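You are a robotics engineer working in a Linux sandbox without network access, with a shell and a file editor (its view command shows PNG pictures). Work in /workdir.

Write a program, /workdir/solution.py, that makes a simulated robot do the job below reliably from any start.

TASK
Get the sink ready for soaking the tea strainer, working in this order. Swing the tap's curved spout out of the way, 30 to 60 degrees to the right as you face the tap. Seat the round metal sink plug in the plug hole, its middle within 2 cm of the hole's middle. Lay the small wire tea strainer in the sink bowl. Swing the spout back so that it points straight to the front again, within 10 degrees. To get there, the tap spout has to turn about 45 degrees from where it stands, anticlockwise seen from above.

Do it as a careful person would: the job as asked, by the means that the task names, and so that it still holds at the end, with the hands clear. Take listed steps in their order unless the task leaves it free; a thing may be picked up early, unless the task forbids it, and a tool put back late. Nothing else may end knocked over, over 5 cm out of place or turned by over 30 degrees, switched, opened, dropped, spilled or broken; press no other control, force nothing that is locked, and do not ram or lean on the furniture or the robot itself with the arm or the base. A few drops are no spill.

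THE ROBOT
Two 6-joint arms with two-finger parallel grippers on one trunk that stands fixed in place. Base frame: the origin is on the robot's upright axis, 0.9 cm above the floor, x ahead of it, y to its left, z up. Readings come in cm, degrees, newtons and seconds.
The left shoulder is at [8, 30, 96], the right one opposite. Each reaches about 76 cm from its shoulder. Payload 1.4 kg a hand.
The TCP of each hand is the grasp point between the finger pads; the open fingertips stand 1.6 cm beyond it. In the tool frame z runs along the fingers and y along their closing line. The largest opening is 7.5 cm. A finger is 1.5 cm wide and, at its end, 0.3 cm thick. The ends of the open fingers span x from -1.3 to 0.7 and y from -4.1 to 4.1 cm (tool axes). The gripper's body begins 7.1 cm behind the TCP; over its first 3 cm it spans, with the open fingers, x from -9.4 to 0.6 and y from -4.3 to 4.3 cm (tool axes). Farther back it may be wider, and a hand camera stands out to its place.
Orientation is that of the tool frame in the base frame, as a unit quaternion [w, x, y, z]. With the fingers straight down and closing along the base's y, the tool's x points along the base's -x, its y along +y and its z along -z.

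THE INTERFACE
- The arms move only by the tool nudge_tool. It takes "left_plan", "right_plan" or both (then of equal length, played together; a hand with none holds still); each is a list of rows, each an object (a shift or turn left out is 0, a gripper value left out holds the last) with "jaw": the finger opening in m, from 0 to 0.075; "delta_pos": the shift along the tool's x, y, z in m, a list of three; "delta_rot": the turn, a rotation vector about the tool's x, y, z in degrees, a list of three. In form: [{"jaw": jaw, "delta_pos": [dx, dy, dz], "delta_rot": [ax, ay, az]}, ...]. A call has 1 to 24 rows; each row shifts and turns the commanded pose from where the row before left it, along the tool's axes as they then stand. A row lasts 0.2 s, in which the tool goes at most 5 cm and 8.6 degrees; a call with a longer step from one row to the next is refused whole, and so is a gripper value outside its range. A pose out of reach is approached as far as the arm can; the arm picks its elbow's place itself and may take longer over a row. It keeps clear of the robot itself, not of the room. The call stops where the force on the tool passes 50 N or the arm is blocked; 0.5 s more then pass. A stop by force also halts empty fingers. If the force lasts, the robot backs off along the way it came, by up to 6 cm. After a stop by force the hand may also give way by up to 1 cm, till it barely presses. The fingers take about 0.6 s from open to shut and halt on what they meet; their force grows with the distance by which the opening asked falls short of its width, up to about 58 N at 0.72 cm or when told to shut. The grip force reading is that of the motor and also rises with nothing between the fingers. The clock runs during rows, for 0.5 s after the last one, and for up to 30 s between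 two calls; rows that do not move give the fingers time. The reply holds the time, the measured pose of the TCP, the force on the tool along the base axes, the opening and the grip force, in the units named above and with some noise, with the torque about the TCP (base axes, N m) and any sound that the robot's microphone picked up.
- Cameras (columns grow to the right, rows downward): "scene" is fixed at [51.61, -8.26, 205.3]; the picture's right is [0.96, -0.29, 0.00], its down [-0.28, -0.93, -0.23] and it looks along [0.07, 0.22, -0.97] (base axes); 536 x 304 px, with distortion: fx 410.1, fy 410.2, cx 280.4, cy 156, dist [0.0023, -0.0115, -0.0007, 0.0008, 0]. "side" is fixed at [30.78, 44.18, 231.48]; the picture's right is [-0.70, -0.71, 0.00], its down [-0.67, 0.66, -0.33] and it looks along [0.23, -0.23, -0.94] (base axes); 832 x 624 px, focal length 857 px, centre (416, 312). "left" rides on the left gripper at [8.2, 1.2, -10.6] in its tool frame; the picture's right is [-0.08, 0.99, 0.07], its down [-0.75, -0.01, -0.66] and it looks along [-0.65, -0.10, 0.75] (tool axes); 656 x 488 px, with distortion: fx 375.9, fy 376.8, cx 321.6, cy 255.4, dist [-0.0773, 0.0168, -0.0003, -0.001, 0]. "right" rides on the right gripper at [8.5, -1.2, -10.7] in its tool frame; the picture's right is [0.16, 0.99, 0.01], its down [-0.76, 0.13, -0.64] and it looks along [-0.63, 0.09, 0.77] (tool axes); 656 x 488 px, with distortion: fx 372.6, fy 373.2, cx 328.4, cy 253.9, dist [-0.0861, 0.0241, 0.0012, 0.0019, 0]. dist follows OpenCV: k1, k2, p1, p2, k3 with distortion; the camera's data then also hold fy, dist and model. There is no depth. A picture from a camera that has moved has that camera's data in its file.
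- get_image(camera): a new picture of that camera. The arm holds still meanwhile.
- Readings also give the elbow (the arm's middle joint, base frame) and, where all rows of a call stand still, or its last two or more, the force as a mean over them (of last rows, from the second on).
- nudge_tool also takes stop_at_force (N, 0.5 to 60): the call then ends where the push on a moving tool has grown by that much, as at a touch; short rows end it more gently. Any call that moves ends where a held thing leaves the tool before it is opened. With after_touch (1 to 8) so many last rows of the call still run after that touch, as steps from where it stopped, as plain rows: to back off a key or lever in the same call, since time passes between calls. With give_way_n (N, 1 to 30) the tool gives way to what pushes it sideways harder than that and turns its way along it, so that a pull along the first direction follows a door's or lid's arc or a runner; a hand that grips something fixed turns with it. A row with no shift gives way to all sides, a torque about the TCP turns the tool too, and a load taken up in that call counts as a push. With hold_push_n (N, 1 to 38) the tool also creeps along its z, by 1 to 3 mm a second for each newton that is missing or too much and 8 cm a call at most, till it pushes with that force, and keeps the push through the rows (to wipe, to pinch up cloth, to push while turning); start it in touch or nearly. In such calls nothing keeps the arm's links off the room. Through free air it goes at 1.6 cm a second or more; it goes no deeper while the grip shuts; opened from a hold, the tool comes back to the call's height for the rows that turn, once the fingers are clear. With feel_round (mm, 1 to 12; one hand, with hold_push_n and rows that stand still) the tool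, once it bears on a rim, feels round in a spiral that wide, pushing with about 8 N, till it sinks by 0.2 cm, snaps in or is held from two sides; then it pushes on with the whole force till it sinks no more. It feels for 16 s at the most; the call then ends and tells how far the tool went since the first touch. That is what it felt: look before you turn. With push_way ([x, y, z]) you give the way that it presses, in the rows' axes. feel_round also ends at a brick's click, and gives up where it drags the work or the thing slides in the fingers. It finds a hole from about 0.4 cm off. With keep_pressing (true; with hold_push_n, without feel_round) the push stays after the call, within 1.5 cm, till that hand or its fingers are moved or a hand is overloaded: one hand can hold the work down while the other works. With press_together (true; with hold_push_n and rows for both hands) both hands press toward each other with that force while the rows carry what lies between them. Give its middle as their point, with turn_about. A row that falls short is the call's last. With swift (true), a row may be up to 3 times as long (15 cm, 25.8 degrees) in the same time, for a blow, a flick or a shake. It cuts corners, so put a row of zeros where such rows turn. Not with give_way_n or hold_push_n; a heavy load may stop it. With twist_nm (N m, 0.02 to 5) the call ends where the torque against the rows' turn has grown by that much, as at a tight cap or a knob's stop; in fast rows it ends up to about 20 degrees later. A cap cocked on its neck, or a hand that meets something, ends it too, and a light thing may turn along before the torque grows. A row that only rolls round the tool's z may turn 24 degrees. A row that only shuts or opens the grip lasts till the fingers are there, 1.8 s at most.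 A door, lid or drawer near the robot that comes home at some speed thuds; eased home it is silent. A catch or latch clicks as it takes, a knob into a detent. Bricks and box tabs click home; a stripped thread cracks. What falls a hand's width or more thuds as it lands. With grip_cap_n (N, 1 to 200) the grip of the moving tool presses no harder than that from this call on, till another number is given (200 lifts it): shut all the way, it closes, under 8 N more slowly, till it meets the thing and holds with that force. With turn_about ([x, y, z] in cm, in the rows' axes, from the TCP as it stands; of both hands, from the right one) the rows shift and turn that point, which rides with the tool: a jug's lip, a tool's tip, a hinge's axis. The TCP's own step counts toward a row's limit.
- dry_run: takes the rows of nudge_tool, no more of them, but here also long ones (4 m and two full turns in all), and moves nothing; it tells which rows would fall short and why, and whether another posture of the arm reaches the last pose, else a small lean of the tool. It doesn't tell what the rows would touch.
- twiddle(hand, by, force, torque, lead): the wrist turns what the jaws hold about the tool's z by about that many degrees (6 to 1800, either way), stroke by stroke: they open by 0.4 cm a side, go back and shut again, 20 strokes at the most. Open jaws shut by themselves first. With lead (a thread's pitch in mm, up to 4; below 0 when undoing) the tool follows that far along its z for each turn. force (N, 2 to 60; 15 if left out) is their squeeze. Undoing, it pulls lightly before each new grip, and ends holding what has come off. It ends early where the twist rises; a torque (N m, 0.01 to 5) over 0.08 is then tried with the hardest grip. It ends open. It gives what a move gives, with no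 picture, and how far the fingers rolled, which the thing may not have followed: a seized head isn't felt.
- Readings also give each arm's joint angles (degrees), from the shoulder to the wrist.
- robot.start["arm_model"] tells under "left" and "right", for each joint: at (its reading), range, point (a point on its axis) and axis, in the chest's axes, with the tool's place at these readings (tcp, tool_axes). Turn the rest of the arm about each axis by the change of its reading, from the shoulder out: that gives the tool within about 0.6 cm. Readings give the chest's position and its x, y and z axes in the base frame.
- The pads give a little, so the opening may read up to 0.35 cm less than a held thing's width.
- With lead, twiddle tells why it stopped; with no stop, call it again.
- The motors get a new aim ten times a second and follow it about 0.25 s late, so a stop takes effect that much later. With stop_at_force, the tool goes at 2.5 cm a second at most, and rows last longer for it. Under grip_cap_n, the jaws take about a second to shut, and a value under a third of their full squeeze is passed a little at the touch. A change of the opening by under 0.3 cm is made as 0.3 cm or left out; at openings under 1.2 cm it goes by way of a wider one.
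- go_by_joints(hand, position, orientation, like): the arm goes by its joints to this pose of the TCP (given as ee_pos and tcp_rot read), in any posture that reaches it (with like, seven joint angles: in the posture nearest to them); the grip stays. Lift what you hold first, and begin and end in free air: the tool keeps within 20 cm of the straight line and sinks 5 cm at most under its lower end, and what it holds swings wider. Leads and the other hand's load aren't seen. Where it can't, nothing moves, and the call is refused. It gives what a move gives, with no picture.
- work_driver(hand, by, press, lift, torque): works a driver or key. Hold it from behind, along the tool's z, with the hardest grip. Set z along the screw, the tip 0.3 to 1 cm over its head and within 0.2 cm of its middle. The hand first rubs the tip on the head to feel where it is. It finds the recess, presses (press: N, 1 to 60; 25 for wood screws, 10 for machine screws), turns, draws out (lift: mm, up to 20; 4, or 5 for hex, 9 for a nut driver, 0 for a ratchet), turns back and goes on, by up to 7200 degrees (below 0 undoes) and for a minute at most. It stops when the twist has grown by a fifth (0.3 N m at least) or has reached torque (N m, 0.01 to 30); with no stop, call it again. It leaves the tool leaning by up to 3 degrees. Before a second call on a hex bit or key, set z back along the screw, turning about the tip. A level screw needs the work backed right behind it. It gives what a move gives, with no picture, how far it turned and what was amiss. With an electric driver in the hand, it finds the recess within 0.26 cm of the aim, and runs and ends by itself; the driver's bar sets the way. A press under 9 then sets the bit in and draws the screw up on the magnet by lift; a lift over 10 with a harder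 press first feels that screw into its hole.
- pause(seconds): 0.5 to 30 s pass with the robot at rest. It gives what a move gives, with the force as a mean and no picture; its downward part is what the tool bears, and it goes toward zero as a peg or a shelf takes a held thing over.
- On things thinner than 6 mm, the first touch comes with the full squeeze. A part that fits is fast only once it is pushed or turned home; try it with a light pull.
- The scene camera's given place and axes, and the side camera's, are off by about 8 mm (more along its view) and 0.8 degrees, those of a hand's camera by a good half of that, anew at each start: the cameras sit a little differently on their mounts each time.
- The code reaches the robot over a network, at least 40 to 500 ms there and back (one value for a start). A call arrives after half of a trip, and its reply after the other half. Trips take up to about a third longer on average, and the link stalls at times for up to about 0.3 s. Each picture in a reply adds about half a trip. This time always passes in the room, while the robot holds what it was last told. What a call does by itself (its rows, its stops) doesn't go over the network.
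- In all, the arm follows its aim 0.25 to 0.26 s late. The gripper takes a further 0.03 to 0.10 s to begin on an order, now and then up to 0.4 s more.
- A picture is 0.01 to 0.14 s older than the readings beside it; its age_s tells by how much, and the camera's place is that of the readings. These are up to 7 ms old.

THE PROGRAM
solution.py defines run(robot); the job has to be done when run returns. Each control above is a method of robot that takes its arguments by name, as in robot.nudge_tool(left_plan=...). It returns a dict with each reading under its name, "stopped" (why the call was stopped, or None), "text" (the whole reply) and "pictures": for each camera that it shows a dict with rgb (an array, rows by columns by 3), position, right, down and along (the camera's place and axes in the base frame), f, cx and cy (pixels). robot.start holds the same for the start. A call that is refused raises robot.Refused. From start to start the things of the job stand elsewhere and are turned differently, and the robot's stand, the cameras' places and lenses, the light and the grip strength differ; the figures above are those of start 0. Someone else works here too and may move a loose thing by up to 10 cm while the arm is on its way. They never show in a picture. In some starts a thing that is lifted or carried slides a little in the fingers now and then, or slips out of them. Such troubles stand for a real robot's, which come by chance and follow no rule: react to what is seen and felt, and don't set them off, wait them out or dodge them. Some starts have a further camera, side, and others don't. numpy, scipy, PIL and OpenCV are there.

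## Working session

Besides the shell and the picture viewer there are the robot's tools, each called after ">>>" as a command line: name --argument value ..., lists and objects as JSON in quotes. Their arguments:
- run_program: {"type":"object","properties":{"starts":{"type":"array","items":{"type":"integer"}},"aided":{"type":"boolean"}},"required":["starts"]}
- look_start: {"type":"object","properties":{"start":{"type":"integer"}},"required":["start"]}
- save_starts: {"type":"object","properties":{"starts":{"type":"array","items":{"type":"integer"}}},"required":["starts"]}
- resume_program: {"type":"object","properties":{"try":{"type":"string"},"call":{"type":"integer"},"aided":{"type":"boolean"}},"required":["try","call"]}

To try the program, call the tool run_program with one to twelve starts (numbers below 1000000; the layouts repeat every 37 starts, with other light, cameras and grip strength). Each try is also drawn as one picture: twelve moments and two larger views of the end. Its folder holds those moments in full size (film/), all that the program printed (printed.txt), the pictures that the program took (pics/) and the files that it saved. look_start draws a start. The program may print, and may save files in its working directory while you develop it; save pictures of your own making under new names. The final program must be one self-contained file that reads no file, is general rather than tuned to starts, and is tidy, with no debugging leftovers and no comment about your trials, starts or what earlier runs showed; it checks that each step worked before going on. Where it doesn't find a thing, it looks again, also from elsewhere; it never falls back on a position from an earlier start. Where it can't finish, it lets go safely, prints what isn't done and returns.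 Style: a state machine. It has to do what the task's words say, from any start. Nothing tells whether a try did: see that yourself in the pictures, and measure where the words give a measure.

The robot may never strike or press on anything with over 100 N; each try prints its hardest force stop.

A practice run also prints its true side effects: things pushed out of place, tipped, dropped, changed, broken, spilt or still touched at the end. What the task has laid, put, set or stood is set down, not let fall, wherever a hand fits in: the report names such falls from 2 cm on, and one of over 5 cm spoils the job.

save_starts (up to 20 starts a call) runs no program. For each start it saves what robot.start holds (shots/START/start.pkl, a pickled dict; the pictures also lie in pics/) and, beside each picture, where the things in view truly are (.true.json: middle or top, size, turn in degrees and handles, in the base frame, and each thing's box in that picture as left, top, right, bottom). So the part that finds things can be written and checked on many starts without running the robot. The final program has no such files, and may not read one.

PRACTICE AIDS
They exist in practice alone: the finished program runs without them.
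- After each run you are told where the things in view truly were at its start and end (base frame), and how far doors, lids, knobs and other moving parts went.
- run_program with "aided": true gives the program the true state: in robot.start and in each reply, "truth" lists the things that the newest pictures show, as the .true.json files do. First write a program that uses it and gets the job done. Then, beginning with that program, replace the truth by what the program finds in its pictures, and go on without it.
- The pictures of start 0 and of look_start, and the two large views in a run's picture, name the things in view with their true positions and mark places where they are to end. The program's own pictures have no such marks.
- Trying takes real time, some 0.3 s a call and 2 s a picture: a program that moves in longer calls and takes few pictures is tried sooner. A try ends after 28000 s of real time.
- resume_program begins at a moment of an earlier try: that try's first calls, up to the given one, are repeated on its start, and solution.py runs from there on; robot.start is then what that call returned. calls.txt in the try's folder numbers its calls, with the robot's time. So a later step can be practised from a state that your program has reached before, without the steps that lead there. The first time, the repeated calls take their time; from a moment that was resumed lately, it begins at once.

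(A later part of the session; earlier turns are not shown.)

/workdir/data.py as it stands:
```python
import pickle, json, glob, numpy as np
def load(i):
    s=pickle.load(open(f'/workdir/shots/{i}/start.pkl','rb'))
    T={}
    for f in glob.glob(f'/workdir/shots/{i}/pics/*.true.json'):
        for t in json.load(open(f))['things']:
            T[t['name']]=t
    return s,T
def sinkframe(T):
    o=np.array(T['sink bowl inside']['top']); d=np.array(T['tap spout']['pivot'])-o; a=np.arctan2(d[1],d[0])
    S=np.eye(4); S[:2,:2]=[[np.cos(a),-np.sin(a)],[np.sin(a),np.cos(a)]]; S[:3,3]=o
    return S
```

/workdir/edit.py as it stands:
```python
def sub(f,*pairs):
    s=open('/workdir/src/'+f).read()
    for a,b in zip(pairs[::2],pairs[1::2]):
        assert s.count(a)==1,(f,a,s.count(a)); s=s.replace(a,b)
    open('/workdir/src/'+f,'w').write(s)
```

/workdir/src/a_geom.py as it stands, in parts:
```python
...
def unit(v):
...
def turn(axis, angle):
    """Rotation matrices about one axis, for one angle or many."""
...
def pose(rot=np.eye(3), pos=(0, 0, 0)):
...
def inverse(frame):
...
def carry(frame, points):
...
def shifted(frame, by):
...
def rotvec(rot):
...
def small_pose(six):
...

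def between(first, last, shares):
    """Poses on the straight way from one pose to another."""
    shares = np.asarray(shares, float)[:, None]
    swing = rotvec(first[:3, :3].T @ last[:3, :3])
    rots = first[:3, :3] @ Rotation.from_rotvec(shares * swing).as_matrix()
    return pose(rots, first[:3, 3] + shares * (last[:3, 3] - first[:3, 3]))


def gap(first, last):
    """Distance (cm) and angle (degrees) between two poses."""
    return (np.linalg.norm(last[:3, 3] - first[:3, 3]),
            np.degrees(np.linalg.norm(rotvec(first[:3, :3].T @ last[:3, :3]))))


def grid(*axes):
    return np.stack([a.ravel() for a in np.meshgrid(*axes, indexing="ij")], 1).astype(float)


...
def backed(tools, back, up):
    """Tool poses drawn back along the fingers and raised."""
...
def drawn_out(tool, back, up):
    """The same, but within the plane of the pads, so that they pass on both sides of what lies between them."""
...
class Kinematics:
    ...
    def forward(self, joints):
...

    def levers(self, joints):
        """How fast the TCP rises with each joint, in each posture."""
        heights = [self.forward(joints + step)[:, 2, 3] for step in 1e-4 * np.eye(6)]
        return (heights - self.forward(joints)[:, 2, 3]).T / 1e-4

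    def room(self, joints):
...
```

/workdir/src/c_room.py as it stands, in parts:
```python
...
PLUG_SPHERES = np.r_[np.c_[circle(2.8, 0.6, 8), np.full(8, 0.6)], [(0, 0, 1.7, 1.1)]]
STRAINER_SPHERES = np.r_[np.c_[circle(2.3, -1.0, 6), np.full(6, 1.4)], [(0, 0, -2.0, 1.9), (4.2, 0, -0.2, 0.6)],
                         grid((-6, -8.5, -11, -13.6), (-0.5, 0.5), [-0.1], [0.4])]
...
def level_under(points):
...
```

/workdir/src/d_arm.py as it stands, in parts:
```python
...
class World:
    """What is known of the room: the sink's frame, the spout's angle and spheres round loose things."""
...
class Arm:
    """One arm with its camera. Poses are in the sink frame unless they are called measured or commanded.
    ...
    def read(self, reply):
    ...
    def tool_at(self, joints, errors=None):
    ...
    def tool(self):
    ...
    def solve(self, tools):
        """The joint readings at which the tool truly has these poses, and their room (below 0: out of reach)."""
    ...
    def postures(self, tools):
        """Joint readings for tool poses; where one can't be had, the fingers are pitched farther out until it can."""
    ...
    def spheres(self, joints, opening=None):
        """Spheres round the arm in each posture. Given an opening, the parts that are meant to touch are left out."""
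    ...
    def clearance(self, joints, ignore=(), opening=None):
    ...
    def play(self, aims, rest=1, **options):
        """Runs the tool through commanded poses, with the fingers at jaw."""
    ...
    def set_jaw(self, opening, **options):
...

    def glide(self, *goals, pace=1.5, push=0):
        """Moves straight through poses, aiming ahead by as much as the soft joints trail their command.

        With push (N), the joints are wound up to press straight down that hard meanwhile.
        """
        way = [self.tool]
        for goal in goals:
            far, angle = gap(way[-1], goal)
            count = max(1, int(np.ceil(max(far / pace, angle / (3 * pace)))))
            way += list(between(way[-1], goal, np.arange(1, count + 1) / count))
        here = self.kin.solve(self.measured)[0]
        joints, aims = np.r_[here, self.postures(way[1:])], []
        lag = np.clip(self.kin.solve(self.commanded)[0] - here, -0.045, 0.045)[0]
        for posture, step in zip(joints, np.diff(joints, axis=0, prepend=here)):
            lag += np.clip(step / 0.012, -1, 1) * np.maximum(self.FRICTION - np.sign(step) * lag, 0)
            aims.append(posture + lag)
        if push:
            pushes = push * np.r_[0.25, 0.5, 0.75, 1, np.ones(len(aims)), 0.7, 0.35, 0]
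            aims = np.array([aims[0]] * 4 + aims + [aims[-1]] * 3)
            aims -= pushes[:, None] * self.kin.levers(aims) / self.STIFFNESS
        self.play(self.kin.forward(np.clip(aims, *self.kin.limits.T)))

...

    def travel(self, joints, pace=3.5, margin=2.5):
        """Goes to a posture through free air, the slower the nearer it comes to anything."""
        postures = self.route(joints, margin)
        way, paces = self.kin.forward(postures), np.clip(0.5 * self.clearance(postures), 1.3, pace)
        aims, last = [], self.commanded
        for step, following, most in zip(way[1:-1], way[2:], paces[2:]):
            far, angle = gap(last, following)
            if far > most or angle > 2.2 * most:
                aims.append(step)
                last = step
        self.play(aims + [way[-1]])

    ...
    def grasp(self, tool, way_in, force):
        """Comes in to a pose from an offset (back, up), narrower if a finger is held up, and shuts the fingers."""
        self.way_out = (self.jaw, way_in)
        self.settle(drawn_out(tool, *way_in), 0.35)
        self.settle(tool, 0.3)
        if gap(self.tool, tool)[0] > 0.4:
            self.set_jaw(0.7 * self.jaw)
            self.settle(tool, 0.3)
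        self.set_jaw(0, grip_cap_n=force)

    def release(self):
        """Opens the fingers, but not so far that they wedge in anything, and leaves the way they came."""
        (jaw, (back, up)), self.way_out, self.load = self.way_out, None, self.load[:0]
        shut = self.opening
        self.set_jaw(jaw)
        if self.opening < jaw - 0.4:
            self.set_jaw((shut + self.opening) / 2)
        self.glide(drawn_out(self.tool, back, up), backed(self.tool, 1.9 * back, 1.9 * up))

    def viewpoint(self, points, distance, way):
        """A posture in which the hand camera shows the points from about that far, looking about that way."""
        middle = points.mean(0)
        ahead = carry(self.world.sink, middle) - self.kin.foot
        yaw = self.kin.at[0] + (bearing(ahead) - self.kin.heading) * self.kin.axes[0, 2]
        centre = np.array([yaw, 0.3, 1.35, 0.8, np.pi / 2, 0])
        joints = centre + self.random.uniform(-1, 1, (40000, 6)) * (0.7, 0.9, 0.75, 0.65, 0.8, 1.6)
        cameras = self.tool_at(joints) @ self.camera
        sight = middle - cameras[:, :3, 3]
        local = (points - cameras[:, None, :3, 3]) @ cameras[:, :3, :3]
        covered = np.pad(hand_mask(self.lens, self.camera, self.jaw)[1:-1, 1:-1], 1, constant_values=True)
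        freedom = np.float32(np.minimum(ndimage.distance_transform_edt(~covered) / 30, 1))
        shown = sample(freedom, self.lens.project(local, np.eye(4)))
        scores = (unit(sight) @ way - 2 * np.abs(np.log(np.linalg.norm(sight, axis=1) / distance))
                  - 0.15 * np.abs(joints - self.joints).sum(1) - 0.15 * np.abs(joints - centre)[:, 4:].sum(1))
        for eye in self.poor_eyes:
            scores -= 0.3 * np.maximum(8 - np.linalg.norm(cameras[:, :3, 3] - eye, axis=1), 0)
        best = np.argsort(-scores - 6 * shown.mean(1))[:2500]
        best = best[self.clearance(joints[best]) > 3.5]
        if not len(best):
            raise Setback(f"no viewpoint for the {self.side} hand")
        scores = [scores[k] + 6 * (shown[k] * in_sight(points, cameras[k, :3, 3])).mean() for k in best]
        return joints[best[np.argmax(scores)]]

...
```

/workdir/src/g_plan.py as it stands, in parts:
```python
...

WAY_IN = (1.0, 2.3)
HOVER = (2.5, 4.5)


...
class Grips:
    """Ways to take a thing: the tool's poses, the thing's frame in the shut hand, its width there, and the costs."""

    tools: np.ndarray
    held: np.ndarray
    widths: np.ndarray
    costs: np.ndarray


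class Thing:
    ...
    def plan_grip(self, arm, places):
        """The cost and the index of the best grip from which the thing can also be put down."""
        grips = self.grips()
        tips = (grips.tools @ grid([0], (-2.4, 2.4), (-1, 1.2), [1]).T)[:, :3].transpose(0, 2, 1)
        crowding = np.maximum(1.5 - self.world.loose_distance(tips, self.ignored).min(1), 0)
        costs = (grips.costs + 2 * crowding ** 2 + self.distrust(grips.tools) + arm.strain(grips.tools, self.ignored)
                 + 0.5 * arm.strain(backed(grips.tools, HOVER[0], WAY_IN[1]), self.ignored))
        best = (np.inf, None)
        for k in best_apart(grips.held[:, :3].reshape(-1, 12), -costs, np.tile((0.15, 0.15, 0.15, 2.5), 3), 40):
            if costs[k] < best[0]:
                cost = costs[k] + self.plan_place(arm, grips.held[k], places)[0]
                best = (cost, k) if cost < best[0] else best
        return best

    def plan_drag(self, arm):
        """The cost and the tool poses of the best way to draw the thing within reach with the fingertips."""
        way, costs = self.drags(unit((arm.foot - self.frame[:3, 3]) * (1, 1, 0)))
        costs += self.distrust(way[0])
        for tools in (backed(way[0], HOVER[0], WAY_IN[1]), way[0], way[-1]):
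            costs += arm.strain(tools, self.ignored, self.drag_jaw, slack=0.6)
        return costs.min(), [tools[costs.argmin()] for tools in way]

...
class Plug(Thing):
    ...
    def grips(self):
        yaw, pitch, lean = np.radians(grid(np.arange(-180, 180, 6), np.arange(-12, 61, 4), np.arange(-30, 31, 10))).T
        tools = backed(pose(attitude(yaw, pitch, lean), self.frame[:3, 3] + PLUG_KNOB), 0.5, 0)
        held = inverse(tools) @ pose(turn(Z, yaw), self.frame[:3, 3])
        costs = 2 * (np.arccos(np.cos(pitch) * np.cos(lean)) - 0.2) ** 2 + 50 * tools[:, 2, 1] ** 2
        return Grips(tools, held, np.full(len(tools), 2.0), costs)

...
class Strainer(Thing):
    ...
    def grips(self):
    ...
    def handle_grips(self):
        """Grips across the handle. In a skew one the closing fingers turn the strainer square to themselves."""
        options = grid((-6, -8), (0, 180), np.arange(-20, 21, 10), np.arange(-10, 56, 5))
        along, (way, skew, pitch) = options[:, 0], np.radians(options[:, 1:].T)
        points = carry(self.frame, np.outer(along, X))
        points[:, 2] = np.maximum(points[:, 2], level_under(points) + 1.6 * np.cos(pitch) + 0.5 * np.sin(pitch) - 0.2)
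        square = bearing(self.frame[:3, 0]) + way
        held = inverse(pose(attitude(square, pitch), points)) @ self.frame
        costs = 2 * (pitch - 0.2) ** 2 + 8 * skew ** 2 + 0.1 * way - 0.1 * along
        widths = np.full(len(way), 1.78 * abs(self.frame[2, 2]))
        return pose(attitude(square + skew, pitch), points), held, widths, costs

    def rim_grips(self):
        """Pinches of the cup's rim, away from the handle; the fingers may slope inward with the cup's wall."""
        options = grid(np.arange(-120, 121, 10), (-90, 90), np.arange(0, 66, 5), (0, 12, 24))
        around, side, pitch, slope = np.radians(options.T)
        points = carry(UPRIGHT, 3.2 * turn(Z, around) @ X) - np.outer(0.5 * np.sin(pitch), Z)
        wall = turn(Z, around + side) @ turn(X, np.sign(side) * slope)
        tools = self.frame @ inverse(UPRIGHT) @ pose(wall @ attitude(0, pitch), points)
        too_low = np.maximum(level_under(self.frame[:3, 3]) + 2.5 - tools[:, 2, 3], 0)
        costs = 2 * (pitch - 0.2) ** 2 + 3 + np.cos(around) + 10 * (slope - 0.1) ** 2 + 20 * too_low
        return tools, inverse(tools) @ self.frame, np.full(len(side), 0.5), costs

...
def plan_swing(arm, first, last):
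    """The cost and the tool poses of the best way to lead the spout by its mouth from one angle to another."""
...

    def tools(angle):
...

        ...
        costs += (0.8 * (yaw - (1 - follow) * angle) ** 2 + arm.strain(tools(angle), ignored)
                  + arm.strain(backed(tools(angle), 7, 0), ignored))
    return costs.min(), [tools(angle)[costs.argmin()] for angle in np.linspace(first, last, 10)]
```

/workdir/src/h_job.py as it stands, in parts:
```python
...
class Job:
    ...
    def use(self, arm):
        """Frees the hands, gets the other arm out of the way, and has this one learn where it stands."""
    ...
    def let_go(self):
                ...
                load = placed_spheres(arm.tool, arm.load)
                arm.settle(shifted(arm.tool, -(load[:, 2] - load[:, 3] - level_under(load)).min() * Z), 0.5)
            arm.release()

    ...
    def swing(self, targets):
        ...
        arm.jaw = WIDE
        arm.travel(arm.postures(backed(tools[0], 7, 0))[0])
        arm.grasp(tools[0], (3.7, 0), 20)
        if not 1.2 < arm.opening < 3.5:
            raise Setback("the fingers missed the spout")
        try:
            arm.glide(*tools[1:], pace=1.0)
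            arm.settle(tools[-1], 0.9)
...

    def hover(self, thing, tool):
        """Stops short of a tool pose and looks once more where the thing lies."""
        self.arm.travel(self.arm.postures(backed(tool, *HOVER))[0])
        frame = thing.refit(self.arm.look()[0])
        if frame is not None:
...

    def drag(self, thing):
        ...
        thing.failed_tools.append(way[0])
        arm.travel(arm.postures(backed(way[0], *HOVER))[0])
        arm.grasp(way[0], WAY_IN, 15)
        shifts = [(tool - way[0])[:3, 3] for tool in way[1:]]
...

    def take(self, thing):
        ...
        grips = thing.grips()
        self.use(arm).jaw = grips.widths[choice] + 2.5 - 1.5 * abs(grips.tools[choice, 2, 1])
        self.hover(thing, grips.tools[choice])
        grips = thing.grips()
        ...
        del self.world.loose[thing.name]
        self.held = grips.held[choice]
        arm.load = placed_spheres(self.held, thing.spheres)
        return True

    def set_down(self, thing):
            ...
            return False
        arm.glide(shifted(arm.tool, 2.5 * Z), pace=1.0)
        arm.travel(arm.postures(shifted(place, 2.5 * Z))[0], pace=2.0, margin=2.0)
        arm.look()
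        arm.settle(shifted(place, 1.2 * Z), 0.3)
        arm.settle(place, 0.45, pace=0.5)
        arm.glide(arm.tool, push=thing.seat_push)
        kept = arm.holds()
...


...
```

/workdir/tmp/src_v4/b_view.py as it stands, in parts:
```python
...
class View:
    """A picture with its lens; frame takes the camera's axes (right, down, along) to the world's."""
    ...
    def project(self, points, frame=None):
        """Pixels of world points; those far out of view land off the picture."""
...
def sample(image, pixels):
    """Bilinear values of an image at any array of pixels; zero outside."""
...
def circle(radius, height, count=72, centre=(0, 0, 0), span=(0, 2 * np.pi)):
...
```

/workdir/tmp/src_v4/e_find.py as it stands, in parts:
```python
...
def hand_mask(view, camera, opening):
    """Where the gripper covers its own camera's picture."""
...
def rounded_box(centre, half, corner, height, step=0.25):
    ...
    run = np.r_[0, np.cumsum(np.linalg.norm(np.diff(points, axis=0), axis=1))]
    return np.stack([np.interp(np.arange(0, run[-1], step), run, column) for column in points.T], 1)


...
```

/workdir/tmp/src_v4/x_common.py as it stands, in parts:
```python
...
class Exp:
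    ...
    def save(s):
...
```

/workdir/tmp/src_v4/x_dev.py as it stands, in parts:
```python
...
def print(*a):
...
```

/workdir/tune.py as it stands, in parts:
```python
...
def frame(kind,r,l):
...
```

```bash
cd /workdir && cp -r src tmp/src_v5 && cat > /tmp/e1.py <<'EOF'
from edit import sub
s=open('src/d_arm.py').read()
a=s.index('    def glide(self'); b=s.index('    def travel(self')
s=s[:a]+'''    def trailing(self):
        """How far the tool trails its command (shift and turn), and each joint's likely share in that."""
        offset = twist(self.measured, self.commanded)
        effect, spread = self.kin.effects(self.joints)[0], np.diag((1.3 * self.FRICTION) ** 2)
        noise = np.diag(np.repeat((0.2, 0.006), 3) ** 2)
        return offset, spread @ effect.T @ np.linalg.solve(effect @ spread @ effect.T + noise, offset)

    def glide(self, *goals, pace=1.0, push=0):
        """Eases straight through poses, aiming ahead by as much as the soft joints trail their command.

        With push (N), the joints are wound up to press straight down that hard meanwhile.
        """
        offset, lag = self.trailing()
        shares, lead = np.linspace(0.1, 1, 10), np.zeros(6)
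        aims, run = self.kin.solve(self.measured)[0], [0.0]
        for first, last in zip((self.tool, *goals), goals):
            joints = self.postures(between(first, last, shares)) + lead
            step = joints[-1] - aims[-1]
            more = np.clip(step / 0.012, -1, 1) * np.maximum(0.9 * self.FRICTION - np.sign(step) * (lag + lead), 0)
            aims, lead = np.r_[aims, joints + np.outer(shares, more)], lead + more
            far, angle = gap(first, last)
            run = np.r_[run, run[-1] + shares * max(far, angle / 3, 0.01)]
        beats = np.linspace(0, 1, max(7, int(1.6 * run[-1] / pace) + 4))
        aims = resampled(aims, run, run[-1] * beats ** 2 * (3 - 2 * beats))
        if push:
            pushes = push * np.r_[0.25, 0.5, 0.75, np.ones(len(aims)), 0.7, 0.35, 0]
            aims = np.pad(aims, ((3, 3), (0, 0)), "edge")
            aims -= pushes[:, None] * self.kin.effects(aims)[:, 2] / self.STIFFNESS
        tools, ahead = self.kin.forward(np.clip(aims, *self.kin.limits.T)), small_pose(offset)
        self.play(pose(ahead[:3, :3] @ tools[:, :3, :3], ahead[:3, 3] + tools[:, :3, 3]))

    def settle(self, goal, within=0.5, pace=1.0):
        for _ in range(3):
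            self.glide(goal, pace=pace)
            if gap(self.tool, goal)[0] < within or "leant on" in self.reply["text"]:
                break

'''+s[b:]
open('src/d_arm.py','w').write(s)
sub('d_arm.py','''        """Comes in to a pose from an offset (back, up), narrower if a finger is held up, and shuts the fingers."""
        self.way_out = (self.jaw, way_in)
        self.settle(drawn_out(tool, *way_in), 0.35)
        self.settle(tool, 0.3)
        if gap(self.tool, tool)[0] > 0.4:
            self.set_jaw(0.7 * self.jaw)
            self.settle(tool, 0.3)
''','''        """Comes in to a pose from an offset (back, up) and shuts the fingers."""
        self.way_out = (self.jaw, way_in)
        self.settle(drawn_out(tool, *way_in), 0.6)
        self.settle(tool, 0.45)
''','''backed(self.tool, 1.9 * back, 1.9 * up))''','''backed(self.tool, 1.9 * back, 1.9 * up), pace=1.5)''')
sub('a_geom.py','''    def levers(self, joints):
        """How fast the TCP rises with each joint, in each posture."""
        heights = [self.forward(joints + step)[:, 2, 3] for step in 1e-4 * np.eye(6)]
        return (heights - self.forward(joints)[:, 2, 3]).T / 1e-4
''','''    def effects(self, joints):
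        """How fast the TCP shifts and turns with each joint: (postures, 6, joints)."""
        tools = self.forward(joints)
        return np.stack([twist(tools, self.forward(joints + step)) for step in 1e-4 * np.eye(6)], -1) / 1e-4
''','''def between(first, last, shares):''','''def twist(first, last):
    """The shift and the rotation vector that lead from one pose to another, along the outer axes."""
    swing = last[..., :3, :3] @ np.swapaxes(first[..., :3, :3], -1, -2)
    return np.concatenate([(last - first)[..., :3, 3], rotvec(swing)], -1)


def between(first, last, shares):''','''def grid(*axes):''','''def resampled(rows, marks, wanted):
    """Rows that belong to rising marks, interpolated at the wanted marks."""
    return np.stack([np.interp(wanted, marks, column) for column in rows.T], 1)


def grid(*axes):''','''    return (np.linalg.norm(last[:3, 3] - first[:3, 3]),
            np.degrees(np.linalg.norm(rotvec(first[:3, :3].T @ last[:3, :3]))))
''','''    far, angle = np.linalg.norm(twist(first, last).reshape(2, 3), axis=1)
    return far, np.degrees(angle)
''')
sub('e_find.py','''    return np.stack([np.interp(np.arange(0, run[-1], step), run, column) for column in points.T], 1)
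''','''    return resampled(points, run, np.arange(0, run[-1], step))
''')
sub('h_job.py','''arm.glide(*tools[1:], pace=1.0)''','''arm.glide(*tools[1:], pace=1.3)''',
'''        arm.glide(shifted(arm.tool, 2.5 * Z), pace=1.0)''','''        arm.glide(shifted(arm.tool, 2.5 * Z))''',
'''        arm.settle(shifted(place, 1.2 * Z), 0.3)
        arm.settle(place, 0.45, pace=0.5)
''','''        arm.settle(shifted(place, 1.2 * Z))
        arm.settle(place)
''','''level_under(load)).min() * Z), 0.5)''','''level_under(load)).min() * Z))''',
'''        self.use(arm).jaw = grips.widths[choice] + 2.5 - 1.5 * abs(grips.tools[choice, 2, 1])
''','''        self.use(arm).jaw = grips.jaws[choice]
''','''        self.held = grips.held[choice]
''','''        self.held = shifted(grips.held[choice], (inverse(arm.tool) @ grips.tools[choice])[:3, 3] * (1, 0, 1))
''')
sub('g_plan.py','''    """Ways to take a thing: the tool's poses, the thing's frame in the shut hand, its width there, and the costs."""
''','''    """Ways to take a thing: tool poses, the thing's frame in the shut hand, its width there, openings and costs."""
''','''    widths: np.ndarray
''','''    widths: np.ndarray
    jaws: np.ndarray
''','''np.full(len(tools), 2.0), costs)''','''np.full(len(tools), 2.0), 4.5 - 1.5 * np.abs(tools[:, 2, 1]), costs)''',
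'''held, widths, costs
''','''held, widths, widths + 2.5, costs
''','''np.full(len(side), 0.5), costs''','''np.full(len(side), 0.5), np.full(len(side), 3.2), costs''')
EOF
python /tmp/e1.py 2>&1 || PYTHONPATH=. python /tmp/e1.py; ./build.sh x_dev && cat t38.py t40.py chk.py tr.sh dev.py
```

```text
from dev import *
class R: pass
def rim(tilts,pmax):
    def rim_grips(self):
        around, side, pitch, tilt = np.radians(grid(np.arange(-120, 121, 10), (-90, 90), np.arange(0, pmax, 5), tilts)).T
        points = carry(self.frame, 3.2 * turn(Z, around) @ X) - np.outer(0.5 * np.sin(pitch), Z)
        rots=turn(Z,bearing(self.frame[:3, 0]) + around + side)@turn(X,tilt*np.sign(side))@attitude(0*pitch,pitch)
        tools = pose(rots, points)
        assert ((rots[:,:,2]*(turn(Z,bearing(self.frame[:3,0])+around)@X)).sum(1)<1e-6).all()
        return tools, inverse(tools) @ self.frame, np.full(len(side), 0.5), 2 * (pitch - 0.2) ** 2 + 3 + np.cos(around)+5*tilt**2
    return rim_grips
for name in ('028_start2091','023_start2002','023_start2005','023_start2033','021_start20'):
    L=runlog(name); i=[k for k,l in enumerate(L) if l['tag'] in('drag_strainer','take_strainer') and l['found']][0]; l=L[i]
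    r=R(); r.start=load(3) if isinstance(load(3),dict) else load(3)[0]
    w=World(); w.sink=l['sink']; w.loose=dict(l['loose']); w.spout=l['spout']
    a=Arm(r,l['h'],w); a.errors=l['err']; a.camera=l['cam']
    s=Strainer(w); F=l['found'][0][1]; u=unit((F[:3,3]-a.foot)*(1,1,0))
    print(name,l['h'],'dist %.1f'%np.linalg.norm((F[:3,3]-a.foot)[:2]))
    for tilts,pmax in (([0],56),([0],71),([0,12,24],56),([0,12,24],66)):
        Strainer.rim_grips=rim(tilts,pmax); out=[]
        for extra in (-4,-2,0,2,4,6):
            s.put(shifted(F,extra*u)); c,k=s.plan_grip(a,s.bowl_places()); out.append('%.1f'%c)
        print('  ',tilts,pmax,*out)
from dev import *
ims=[]
for name in ('033_start2076','033_start2128','033_start2091','033_start2107','033_start2112'):
    L=runlog(name)
    for i,l in enumerate(L):
        if l['tag']==('drag_plug' if '2112' in name else 'take_strainer') and l['found']:
            v=View(l['pic']); v.frame=l['true']@l['cam']; F=l['found'][0][1]
            if '2112' in name:
                c=carry(inverse(l['S']),l['T']['plug']['centre'])*(1,1,0); sets=[(circle(3.38,.33,40,c),(0,255,0)),(circle(3.38,.33,40,F[:3,3]),(0,0,255))]
                t=pose(l['true'][:3,:3],(2,17,3.4))
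                print('camera',placed_spheres(t,camera_spheres(l['cam']))@(0,0,1,-1),'fingers',placed_spheres(t,finger_spheres(3.25))@(0,0,1,-1))
            else:
                t=l['T']['tea strainer']; c=carry(inverse(l['S']),t['centre']); yaw=np.radians(t['yaw'])-bearing(l['S'][:3,0]); T=level_pose(c[0],c[1],COUNTER,yaw)@shifted(UPRIGHT,4.6*X)
                o=np.r_[circle(3.55,0,30),strainer_wire()[::2]]; sets=[(carry(T,o),(0,255,0)),(carry(F,o),(0,0,255))]; c=carry(T,-2*X)
            u=v.project(c); print(name,i,'%.2f %.2f'%(l['s'],l['found'][0][2]))
            ims.append(cv2.resize(draw(v,sets,1,(u[0]-170,u[1]-100,u[0]+170,u[1]+100),.7),(442,260)))
            if '2112' in name: break
cv2.imwrite('tmp/m.png',montage(ims,3))
import sys,glob,re,numpy as np
AB=dict(find_sink='K',swing_away='A',find_plug='p',take_plug='T',seat_plug='S',find_strainer='s',drag_strainer='d',drag_plug='D',take_strainer='t',lay_strainer='L',check_plug='c',swing_back='B')
num=lambda s:[float(x) for x in re.findall(r'-?\d+\.?\d*',s)]
for d in sorted(glob.glob('/workdir/runs/%s_*'%sys.argv[1])):
    try: L=open(d+'/trace.txt').read().split('\n')
    except Exception: continue
    seq='';look=[];cl=[];F=[];sc={'plug':[],'str':[],'fit':[],'spout':[]};odd=[];sink=[];w=[];top=0
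    for l in L:
        t=l.split()
        if not t: continue
        if t[0]=='STATE': seq+=AB.get(t[1],'?'); st=seq[-1]
        elif t[0]=='look': look.append(float(t[2]))
        elif t[0]=='sink': sink.append(t[1])
        elif t[0]=='Setback': seq+='!'
        elif t[0]=='FOUND':
            a,b=l.split('truth'); a,b=num(a),num(b); e=''
            if b: e=abs(a[1]-b[0]) if t[1]=='spout' else np.hypot(a[1]-b[0],a[2]-b[1]); e='(%.1f)'%e if e>(2 if t[1]=='spout' else .7) else ''
            sc[t[1]].append('%d'%round(100*a[0])+e)
        elif ' lag ' in l:
            cl.append((float(re.search(r' cl(\S+)',l)[1]),st,t[0])); F.append((round(np.linalg.norm(num(re.search(r' F (\[.*?\])',l)[1]))),st,t[0]))
            rest=re.search(r' cl\S+ *(.*)',l)[1]
            if rest.strip(): odd.append(st+':'+t[0]+':'+rest[:70])
            if t[0]=='set_jaw': w.append(re.search(r' w (\S+)',l)[1])
    print(d.split('start')[-1],seq,'sink',*sink,'look>=%.2f'%min(look),'cl',*min(cl),'F',*max(F),'w',*w)
    print('    ',*['%s %s;'%(k,' '.join(v)) for k,v in sc.items()],*odd[:4])
#!/bin/sh
# tr.sh run from-pattern lines
sed -n "/$2/,\$p" /workdir/runs/$1/trace.txt | grep -v "^     \(travel\|settle\)" | sed 's/array//g' | awk '/^   look/{printf "%s", $0; next}{print}' | cut -c1-170 | head -$3
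import sys,glob,pickle,time
exec(''.join(open(f).read() for f in sorted(glob.glob('/workdir/src/[a-w]_*.py'))))
from data import load,sinkframe
from mont import montage
np.set_printoptions(precision=2,suppress=True,linewidth=200)
def toolof(s,h):
    return pose(Rotation.from_quat(s[h+'_tcp_rot'],scalar_first=True).as_matrix(),s[h+'_ee_pos'])
def draw(v,sets,k=1,box=None,gamma=1):
    im=v.rgb[:,:,::-1]; im=(255*(im/255.)**gamma).astype(np.uint8)
    x0,y0=0,0
    if box is not None:
        x0,y0,x1,y1=[int(b) for b in box]
        im=cv2.warpAffine(im,np.float32([[1,0,-x0],[0,1,-y0]]),(x1-x0,y1-y0))
    im=cv2.resize(im,None,fx=k,fy=k,interpolation=cv2.INTER_CUBIC)
    for pts,col in sets:
        for u in v.project(np.asarray(pts)[:,:3]):
            cv2.circle(im,tuple(np.round(((u-[x0,y0]+.5)*k-.5)*4).astype(int).tolist()),3,col,-1,16,2)
    return im
def runlog(name):
    return pickle.load(open(sorted(glob.glob('/workdir/runs/*'+name+'*'))[-1]+'/log.pkl','rb'))
_logs={}
def getv(r,key='true'):
    global _logs
    if r['d'] not in _logs: _logs={r['d']:pickle.load(open(r['d']+'/log.pkl','rb'))}
    l=_logs[r['d']][r['n']]; v=View(l['pic']); v.frame=r[key]@r['cam']; return v,l
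def ortho(v,x0,x1,y0,y1,z,k=10):
    xs=np.arange(x1,x0,-1/k); ys=np.arange(y1,y0,-1/k)
    P=np.stack(np.broadcast_arrays(xs[:,None],ys[None],z),-1)
    return cv2.remap(v.rgb[:,:,::-1].copy(),np.float32(v.project(P)),None,cv2.INTER_CUBIC)
```

```bash
cd /workdir && export OMP_NUM_THREADS=1 OPENBLAS_NUM_THREADS=1 && du -sh runs; df -h . | tail -1; cat > t43.py <<'EOF'
from dev import *
rows=[]
for d in sorted(glob.glob('runs/02[3-9]_*')+glob.glob('runs/03[0-3]_*')+glob.glob('runs/021_*')):
    try: L=pickle.load(open(d+'/log.pkl','rb'))
    except Exception: continue
    for i,l in enumerate(L):
        if l['tag'] in('take_strainer','take_plug','drag_plug','drag_strainer') and l['found'] and l['S'] is not None:
            kind,F,sc=l['found'][0]; v=View(l['pic']); v.frame=l['true']@l['cam']
            covered=np.pad(hand_mask(v,l['cam'],l['w'])[1:-1,1:-1],1,constant_values=True)
            fr=np.float32(np.minimum(ndimage.distance_transform_edt(~covered)/30,1))
            try:
                if kind=='plug': c=carry(inverse(l['S']),l['T']['plug']['centre']); e=np.linalg.norm((c-F[:3,3])[:2]); P=carry(F,PLUG_SPHERES[:,:3])
                else: c=carry(inverse(l['S']),l['T']['tea strainer']['centre']); e=np.linalg.norm((c-carry(F,-4.75*X))[:2]); P=carry(F,STRAINER_SPHERES[:,:3])
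            except KeyError: continue
            ring=circle(3.5,0,12,F[:3,3])
            rows.append((kind=='plug',sample(fr,v.project(P)).mean(),sample(fr,v.project(ring)).mean(),unit(v.frame[:3,3]-F[:3,3])[2],sc,e,l['s']))
R=np.array(rows); np.save('tmp/hov.npy',R)
for k in (1,0):
    r=R[R[:,0]==k]; print('plug' if k else 'str',len(r))
    for col,name in ((1,'shown'),(2,'ring'),(3,'steep')):
        o=r[np.argsort(r[:,col])]
        print(' ',name,*['| %.2f-%.2f sc %.2f/%.2f e %.2f'%(p[0,col],p[-1,col],p[:,4].min(),p[:,4].mean(),np.median(p[:,5])) for p in np.array_split(o,5)])
EOF
python t43.py
```

```text
3.7G	runs
/dev/vda        252G  5.8G   76G   8% /
plug 91
  shown | 0.58-0.90 sc 0.41/0.60 e 0.19 | 0.90-1.00 sc 0.56/0.67 e 0.12 | 1.00-1.00 sc 0.49/0.64 e 0.21 | 1.00-1.00 sc 0.53/0.66 e 0.10 | 1.00-1.00 sc 0.33/0.67 e 0.11
  ring | 0.42-0.71 sc 0.41/0.58 e 0.21 | 0.71-0.92 sc 0.57/0.71 e 0.09 | 0.94-1.00 sc 0.49/0.64 e 0.16 | 1.00-1.00 sc 0.53/0.64 e 0.10 | 1.00-1.00 sc 0.33/0.68 e 0.11
  steep | 0.43-0.51 sc 0.41/0.65 e 0.14 | 0.51-0.54 sc 0.44/0.62 e 0.21 | 0.54-0.60 sc 0.49/0.63 e 0.21 | 0.60-0.71 sc 0.50/0.65 e 0.11 | 0.71-0.97 sc 0.33/0.68 e 0.10
str 98
  shown | 0.33-0.60 sc 0.13/0.29 e 0.39 | 0.61-0.74 sc 0.14/0.50 e 0.27 | 0.74-0.81 sc 0.42/0.59 e 0.23 | 0.81-0.99 sc 0.16/0.52 e 0.25 | 0.99-1.00 sc 0.14/0.44 e 0.39
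  ring | 0.34-0.46 sc 0.47/0.57 e 0.23 | 0.46-0.69 sc 0.14/0.53 e 0.21 | 0.75-0.94 sc 0.13/0.44 e 0.28 | 0.94-1.00 sc 0.14/0.43 e 0.31 | 1.00-1.00 sc 0.18/0.35 e 0.57
  steep | 0.23-0.38 sc 0.14/0.40 e 0.48 | 0.38-0.45 sc 0.13/0.36 e 0.27 | 0.45-0.52 sc 0.16/0.49 e 0.37 | 0.52-0.61 sc 0.20/0.57 e 0.23 | 0.61-0.90 sc 0.14/0.52 e 0.22
```

```bash
cd /workdir && cat src/b_view.py
```

```text
# ---------------------------------------------------------------- pictures

class View:
    """A picture with its lens; frame takes the camera's axes (right, down, along) to the world's."""

    def __init__(self, picture):
        self.rgb = np.ascontiguousarray(picture["rgb"], np.uint8)
        self.height, self.width = self.rgb.shape[:2]
        axes = np.array([picture["right"], picture["down"], picture["along"]], float).T
        self.frame = pose(Rotation.from_matrix(axes).as_matrix(), picture["position"])
        self.focal = np.array([picture["f"], picture.get("fy", picture["f"])], float)
        self.centre = np.array([picture["cx"], picture["cy"]], float)
        self.dist = np.array(picture.get("dist", np.zeros(5)), float)

    def project(self, points, frame=None):
        """Pixels of world points; those far out of view land off the picture."""
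        frame = self.frame if frame is None else frame
        local = (np.asarray(points, float) - frame[:3, 3]) @ frame[:3, :3]
        depth = np.maximum(local[..., 2], 1e-3)
        x, y = local[..., 0] / depth, local[..., 1] / depth
        k1, k2, p1, p2, k3 = self.dist
        r2 = np.minimum(x * x + y * y, 3.0)
        gain = 1 + r2 * (k1 + r2 * (k2 + r2 * k3))
        near = r2 < 3.0
        u = x * gain + near * (2 * p1 * x * y + p2 * (r2 + 2 * x * x))
        v = y * gain + near * (p1 * (r2 + 2 * y * y) + 2 * p2 * x * y)
        return np.clip(np.stack([u, v], -1) * self.focal + self.centre, -2e4, 2e4)

    def rays(self, pixels, frame=None):
        frame = self.frame if frame is None else frame
        pixels = np.asarray(pixels, float)
        flat = ((pixels - self.centre) / self.focal).reshape(-1, 1, 2)
        flat = cv2.undistortPoints(flat, np.eye(3), self.dist).reshape(pixels.shape)
        return unit(np.concatenate([flat, np.ones_like(flat[..., :1])], -1)) @ frame[:3, :3].T

    def on_level(self, pixels, height, frame=None):
        """Where the pixels' rays meet a level plane."""
        eye = (self.frame if frame is None else frame)[:3, 3]
        rays = self.rays(pixels, frame)
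        return eye + rays * ((height - eye[2]) / np.minimum(rays[..., 2:], -1e-3))

    def inside(self, pixels, border=2):
        return ((pixels[..., 0] >= border) & (pixels[..., 0] <= self.width - 1 - border)
                & (pixels[..., 1] >= border) & (pixels[..., 1] <= self.height - 1 - border))


def sample(image, pixels):
    """Bilinear values of an image at any array of pixels; zero outside."""
    flat = np.asarray(pixels, np.float32).reshape(-1, 2)
    padded = np.zeros((-(-max(len(flat), 1) // 1024) * 1024, 2), np.float32)
    padded[:len(flat)] = flat
    values = cv2.remap(image, padded.reshape(-1, 1024, 2), None, cv2.INTER_LINEAR)
    return values.reshape((-1,) + image.shape[2:])[:len(flat)].reshape(np.shape(pixels)[:-1] + image.shape[2:])


def blur(image, sigma):
    return cv2.GaussianBlur(image, (0, 0), sigma) if sigma else image


def strokes(*lines):
    """An outline: rows of a point and the direction of its line."""
    return np.concatenate([np.c_[line, unit(np.gradient(line, axis=0))] for line in lines])


def circle(radius, height, count=72, centre=(0, 0, 0), span=(0, 2 * np.pi)):
    angles = span[0] + (span[1] - span[0]) * (np.arange(count) + 0.5) / count
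    return np.c_[radius * np.cos(angles), radius * np.sin(angles), np.full(count, height)] + centre


def tube_sides(line, radius, eye):
    """The two silhouettes of a tube round a line, as seen from eye."""
    sideways = unit(np.cross(np.gradient(line, axis=0), line - eye))
    return line + radius * sideways, line - radius * sideways


def moved(frame, outline):
    return np.c_[carry(frame, outline[:, :3]), outline[:, 3:] @ frame[:3, :3].T]


class Edges:
    """The directions of a picture's edges, free of brightness and colour, for matching outlines."""

    def __init__(self, view, hidden=None):
        self.view = view
        self.open = np.ones(view.rgb.shape[:2], np.float32) if hidden is None else np.float32(~hidden)
        image = blur(np.log(view.rgb.astype(np.float32) + 25), 0.7)
        gx, gy = cv2.Scharr(image, -1, 1, 0) / 32, cv2.Scharr(image, -1, 0, 1) / 32
        energy = (gx * gx + gy * gy).sum(2)
        doubled = np.dstack([(gx * gx - gy * gy).sum(2), 2 * (gx * gy).sum(2)])
        grain = np.percentile(blur(energy, 2)[self.open > 0], 15)
        field = doubled * (self.open / (0.5 * energy + blur(energy, 2.5) + 3 * grain + 1e-4))[..., None]
        self.fields = {0: field - blur(field, 9) * self.open[..., None]}
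        scatter = blur(energy, 2) - np.linalg.norm(blur(doubled, 2), axis=2)
        self.speckle = self.open * scatter / (scatter + 0.1 * blur(energy, 2) + 4 * grain + 1e-4)

    def field(self, soft):
        if soft not in self.fields:
            self.fields[soft] = blur(self.fields[0], soft) * np.float32(np.hypot(soft, 1.2) / 1.2)
        return self.fields[soft]

    def trace(self, outline, frames):
        """Pixels and unit normals of an outline that stands at frames."""
        rots = np.swapaxes(frames[..., :3, :3], -1, -2)
        points = outline[:, :3] @ rots + frames[..., None, :3, 3]
        pixels = self.view.project(points)
        along = unit(self.view.project(points + 0.02 * outline[:, 3:] @ rots) - pixels)
        return pixels, along[..., ::-1] * (1, -1)

    def response(self, pixels, normals, soft=0):
        found = sample(self.field(soft), pixels)
        nx, ny = normals[..., 0], normals[..., 1]
        return found[..., 0] * (nx * nx - ny * ny) + found[..., 1] * 2 * nx * ny

    def match(self, outline, frames, soft=0):
        """How much of an outline lies on edges at each of the frames: 0 by chance, 1 at best."""
        frames = frames.reshape(-1, 4, 4)
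        scores = []
        for part in np.array_split(frames, 1 + len(frames) * len(outline) // 100000):
            stretches = ndimage.uniform_filter1d(self.response(*self.trace(outline, part), soft), 5, axis=1)
            scores.append(np.tanh(stretches / 0.45).mean(1))
        return np.concatenate(scores)

    def speckle_at(self, points, frames):
        """The mean speckle at a thing's points, for each of its frames."""
        placed = points @ np.swapaxes(frames[:, :3, :3], 1, 2) + frames[:, None, :3, 3]
        return sample(self.speckle, self.view.project(placed)).mean(1)

    def shown(self, outline, frame, spacing=0.0):
        """The part of an outline that is in the picture and not behind the hand, thinned to a spacing in pixels."""
        pixels = self.view.project(carry(frame, outline[:, :3]))
        keep = self.view.inside(pixels) & (sample(self.open, pixels) > 0.5)
        outline, pixels = outline[keep], pixels[keep]
        if spacing and len(outline):
            run = np.cumsum(np.minimum(np.linalg.norm(np.diff(pixels, axis=0, prepend=0), axis=1), spacing))
            outline = outline[np.diff(run // spacing, prepend=-1) > 0]
        return outline

    def settle(self, outline, place, spread, start=None, reaches=(4, 3, 2, 2, 1.5, 1.5, 1.2, 1.2)):
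        """Draws an outline onto the nearest edges. place turns parameters into its frame; spread is their prior."""
        spread = np.asarray(spread, float)
        values = np.zeros(len(spread)) if start is None else np.array(start, float)
        if len(outline) < 10:
            return values
        for reach in reaches:
            pixels, normals = self.trace(outline, place(values))
            offsets = np.arange(-2.5 * reach, 2.5 * reach + 0.01, 0.5)
            profile = self.response(pixels[:, None] + offsets[:, None] * normals[:, None], normals[:, None])
            profile = np.minimum(profile, ndimage.uniform_filter1d(profile, 5, axis=0))
            pull = np.maximum(profile, 0) ** 3 * np.exp(-0.5 * (offsets / reach) ** 2)
            miss = pull @ offsets / (pull.sum(1) + 1e-9)
            trust = pull.sum(1) / (pull.sum(1) + 0.25) / reach ** 2
            slopes = self.slopes(outline, place, spread, values)
            normal = slopes.T * trust @ slopes + np.eye(len(spread))
            values += 1.3 * spread * np.linalg.solve(normal, slopes.T * trust @ miss - values / spread)
        return values

    def search(self, outline, place, spread, seeds=None, softs=(6, 4, 2.5, 1.5), bonus=None, width=20):
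        """Finds an outline from coarse to fine, following several guesses; gives the best parameters and score."""
        spread, random = np.asarray(spread, float), np.random.default_rng(0)
        if len(outline) < 20:
            return 0 * spread, 0.0

        def score(trials, soft, part):
            frames = place(trials)
            return (self.match(part, frames, soft) - 0.002 * ((trials / spread) ** 2).sum(1)
                    + (bonus(frames, max(soft, 1.5)) if bonus else 0))

        trials = random.normal(0, spread, (200 * width, len(spread))) if seeds is None else seeds
        slopes = self.slopes(outline, place, spread, 0 * spread)
        sparse = outline[::1 + len(outline) // 150]
        for soft in softs:
            scatter = np.linalg.cholesky(inverse(slopes.T @ slopes / len(slopes) / (0.5 * soft) ** 2
                                                 + 4 * np.eye(len(spread))))
            kept = trials[best_apart(trials / spread @ inverse(scatter).T, score(trials, soft, sparse), 1.5, width)]
            steps = random.normal(0, 1, (len(kept), 60, len(spread))) @ scatter.T * spread
            trials = np.r_[kept, (kept[:, None] + steps).reshape(-1, len(spread))]
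        kept = trials[best_apart(trials / spread @ inverse(scatter).T, score(trials, 1, sparse), 2, 5)]
        fits = np.array([self.settle(outline, place, spread, start, (2.5, 2, 2, 1.5, 1.5, 1.2, 1.2)) for start in kept])
        fits = np.r_[fits, kept]
        scores = score(fits, 0, outline)
        return fits[scores.argmax()], scores.max()

    def slopes(self, outline, place, spread, values):
        """How far each point of an outline moves across its line, in pixels, for one spread of each parameter."""
        pixels, normals = self.trace(outline, place(values))
        nudged = self.trace(outline, place(values + 0.01 * np.diag(spread)))[0]
        return ((nudged - pixels) * normals).sum(2).T * 100
```

```bash
cd /workdir && export OMP_NUM_THREADS=1 OPENBLAS_NUM_THREADS=1 && cat > /tmp/e1.py <<'EOF'
from edit import sub
sub('d_arm.py','''    def viewpoint(self, points, distance, way):''','''    def framing(self, points, cameras, border):
        """How much of a border (pixels) lies between each point and the fingers or the picture's edge."""
        local = (points - cameras[:, None, :3, 3]) @ cameras[:, :3, :3]
        covered = np.pad(hand_mask(self.lens, self.camera, self.jaw)[1:-1, 1:-1], 1, constant_values=True)
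        freedom = np.float32(np.minimum(ndimage.distance_transform_edt(~covered) / border, 1))
        return sample(freedom, self.lens.project(local, np.eye(4)))

    def viewpoint_near(self, points, tool):
        """The posture for a tool pose, drawn back and pitched down as far as it takes to show the points from above."""
        options = grid(np.radians(np.arange(0, 31, 5)), np.arange(0, 9, 2), np.arange(0, 7, 2))
        rots = turn(np.cross(Z, tool[:3, 3] - self.foot), options[:, 0]) @ tool[:3, :3]
        tools = pose(rots, backed(tool, options[:, 1:2], options[:, 2:])[:, :3, 3])
        (joints, room), cameras = self.solve(tools), tools @ self.camera
        steepness = np.minimum(unit(cameras[:, :3, 3] - points.mean(0))[:, 2], 0.5)
        scores = 1 + 4 * self.framing(points, cameras, 10).mean(1) + 6 * steepness - options @ (1.5, 0.08, 0.08)
        usable = (room > 0.03) & (self.clearance(joints) > 1.5)
        return joints[(scores * usable).argmax()] if usable.any() else self.postures(tool)[0]

    def viewpoint(self, points, distance, way):''',
'''        local = (points - cameras[:, None, :3, 3]) @ cameras[:, :3, :3]
        covered = np.pad(hand_mask(self.lens, self.camera, self.jaw)[1:-1, 1:-1], 1, constant_values=True)
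        freedom = np.float32(np.minimum(ndimage.distance_transform_edt(~covered) / 30, 1))
        shown = sample(freedom, self.lens.project(local, np.eye(4)))
''','''        shown = self.framing(points, cameras, 30)
''')
EOF
PYTHONPATH=. python /tmp/e1.py; cat > t44.py <<'EOF'
from dev import *
class R: pass
r=R(); r.start=load(3) if isinstance(load(3),dict) else load(3)[0]
A={h:Arm(r,h,World()) for h in('left','right')}; out={}
for d in sorted(glob.glob('runs/02[3-9]_*')+glob.glob('runs/03[0-3]_*')):
    try: L=pickle.load(open(d+'/log.pkl','rb'))
    except Exception: continue
    for i,l in enumerate(L):
        if l['tag'] in('take_strainer','take_plug','drag_plug') and l['found'] and l['S'] is not None:
            kind,F,sc=l['found'][0]; a=A[l['h']]; w=a.world; w.sink=l['sink']; w.loose=dict(l['loose']); w.spout=l['spout']; a.errors=l['err']; a.camera=l['cam']; a.jaw=l['w']
            P=carry(F,(PLUG_SPHERES if kind=='plug' else STRAINER_SPHERES)[:,:3])
            t=a.tool_at(a.viewpoint_near(P,l['true']))[0]
            out.setdefault(kind,[]).append((round(sc*100),*np.round(gap(t,l['true'])).astype(int)))
for k,v in out.items(): print(k,*['%d:%d/%d'%x for x in sorted(v)])
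EOF
python t44.py
```

```text
plug 33:0/0 41:0/0 44:0/0 44:0/0 49:0/0 50:0/0 51:0/0 52:4/15 53:0/0 53:0/0 53:0/0 54:0/0 55:0/0 55:0/0 55:0/0 56:0/5 56:2/0 57:0/5 57:0/10 57:2/0 58:0/0 58:0/0 58:0/0 58:0/0 60:0/0 60:0/0 60:0/5 61:0/0 61:0/0 61:2/0 62:0/0 62:0/0 62:0/0 62:0/0 62:0/0 62:8/15 64:0/0 64:0/0 65:0/5 65:2/5 66:0/0 66:0/0 66:0/5 66:0/5 67:0/0 67:0/0 67:0/0 67:0/0 67:0/10 67:2/0 68:0/0 68:0/5 69:0/0 69:0/0 69:0/0 69:0/0 70:0/0 72:2/0 72:2/0 73:0/0 73:2/0 74:0/0 75:0/0 75:0/0 75:0/0 75:0/0 75:0/5 78:0/0 79:0/0 80:0/0 80:0/0 81:0/0 81:0/0 84:0/0 86:0/0 86:0/0 88:0/5 89:0/0
fit 13:0/10 14:0/0 14:0/0 14:2/0 16:0/0 16:0/0 17:8/0 18:0/0 18:8/15 19:4/10 20:2/0 20:2/0 21:4/10 23:4/10 26:0/0 28:0/0 28:0/0 28:5/0 35:0/0 35:6/0 37:4/5 38:4/0 42:0/0 42:0/0 42:8/10 43:0/0 45:5/0 46:0/0 47:0/0 47:0/0 47:2/0 48:0/0 48:0/0 50:0/0 51:0/0 52:0/0 53:0/0 53:0/0 53:0/0 53:0/0 54:0/0 56:0/0 57:0/0 57:0/0 57:2/0 57:2/0 58:0/0 58:0/0 58:0/0 58:2/5 58:5/0 59:0/0 59:0/0 59:0/0 59:0/0 59:0/0 59:0/0 60:0/0 60:0/0 60:2/0 61:0/0 61:0/0 61:2/0 61:2/0 62:0/0 62:0/0 65:0/0 65:2/0 66:0/0 66:4/5 67:0/0 67:0/0 68:0/0 70:0/0
```

```bash
cd /workdir && cat > /tmp/e1.py <<'EOF'
from edit import sub
sub('d_arm.py','''        """Comes in to a pose from an offset (back, up) and shuts the fingers."""
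        self.way_out = (self.jaw, way_in)
''','''        """Comes in to a pose by way of an offset (back, up), from twice as far, and shuts the fingers."""
        outside = backed(tool, *2 * way_in)
        if max(gap(self.tool, outside)) > 3:
            self.travel(self.postures(outside)[0])
        self.way_out = (self.jaw, way_in)
''','''        (jaw, (back, up)), self.way_out, self.load = self.way_out, None, self.load[:0]
''','''        (jaw, way_out), self.way_out, self.load = self.way_out, None, self.load[:0]
''','''drawn_out(self.tool, back, up), backed(self.tool, 1.9 * back, 1.9 * up), pace=1.5)''','''drawn_out(self.tool, *way_out), backed(self.tool, *2 * way_out), pace=1.5)''')
sub('g_plan.py','''WAY_IN = (1.0, 2.3)
HOVER = (2.5, 4.5)
''','''WAY_IN = np.array([1.1, 2.3])
WAY_TO_SPOUT = np.array([3.6, 0.0])
''','backed(grips.tools, HOVER[0], WAY_IN[1])','backed(grips.tools, *WAY_IN * (2, 1))','backed(way[0], HOVER[0], WAY_IN[1])','backed(way[0], *WAY_IN * (2, 1))',
'backed(tools(angle), 7, 0)','backed(tools(angle), *2 * WAY_TO_SPOUT)')
sub('h_job.py','''        arm.travel(arm.postures(backed(tools[0], 7, 0))[0])
        arm.grasp(tools[0], (3.7, 0), 20)
''','''        arm.grasp(tools[0], WAY_TO_SPOUT, 20)
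''','''        self.arm.travel(self.arm.postures(backed(tool, *HOVER))[0])
''','''        self.arm.travel(self.arm.viewpoint_near(carry(thing.frame, thing.spheres[:, :3]), backed(tool, *2 * WAY_IN)))
''','''        arm.travel(arm.postures(backed(way[0], *HOVER))[0])
''','')
EOF
PYTHONPATH=. python /tmp/e1.py; grep -n HOVER src/[a-w]_*.py; ./build.sh x_dev && echo ok
```

```text
ok
```

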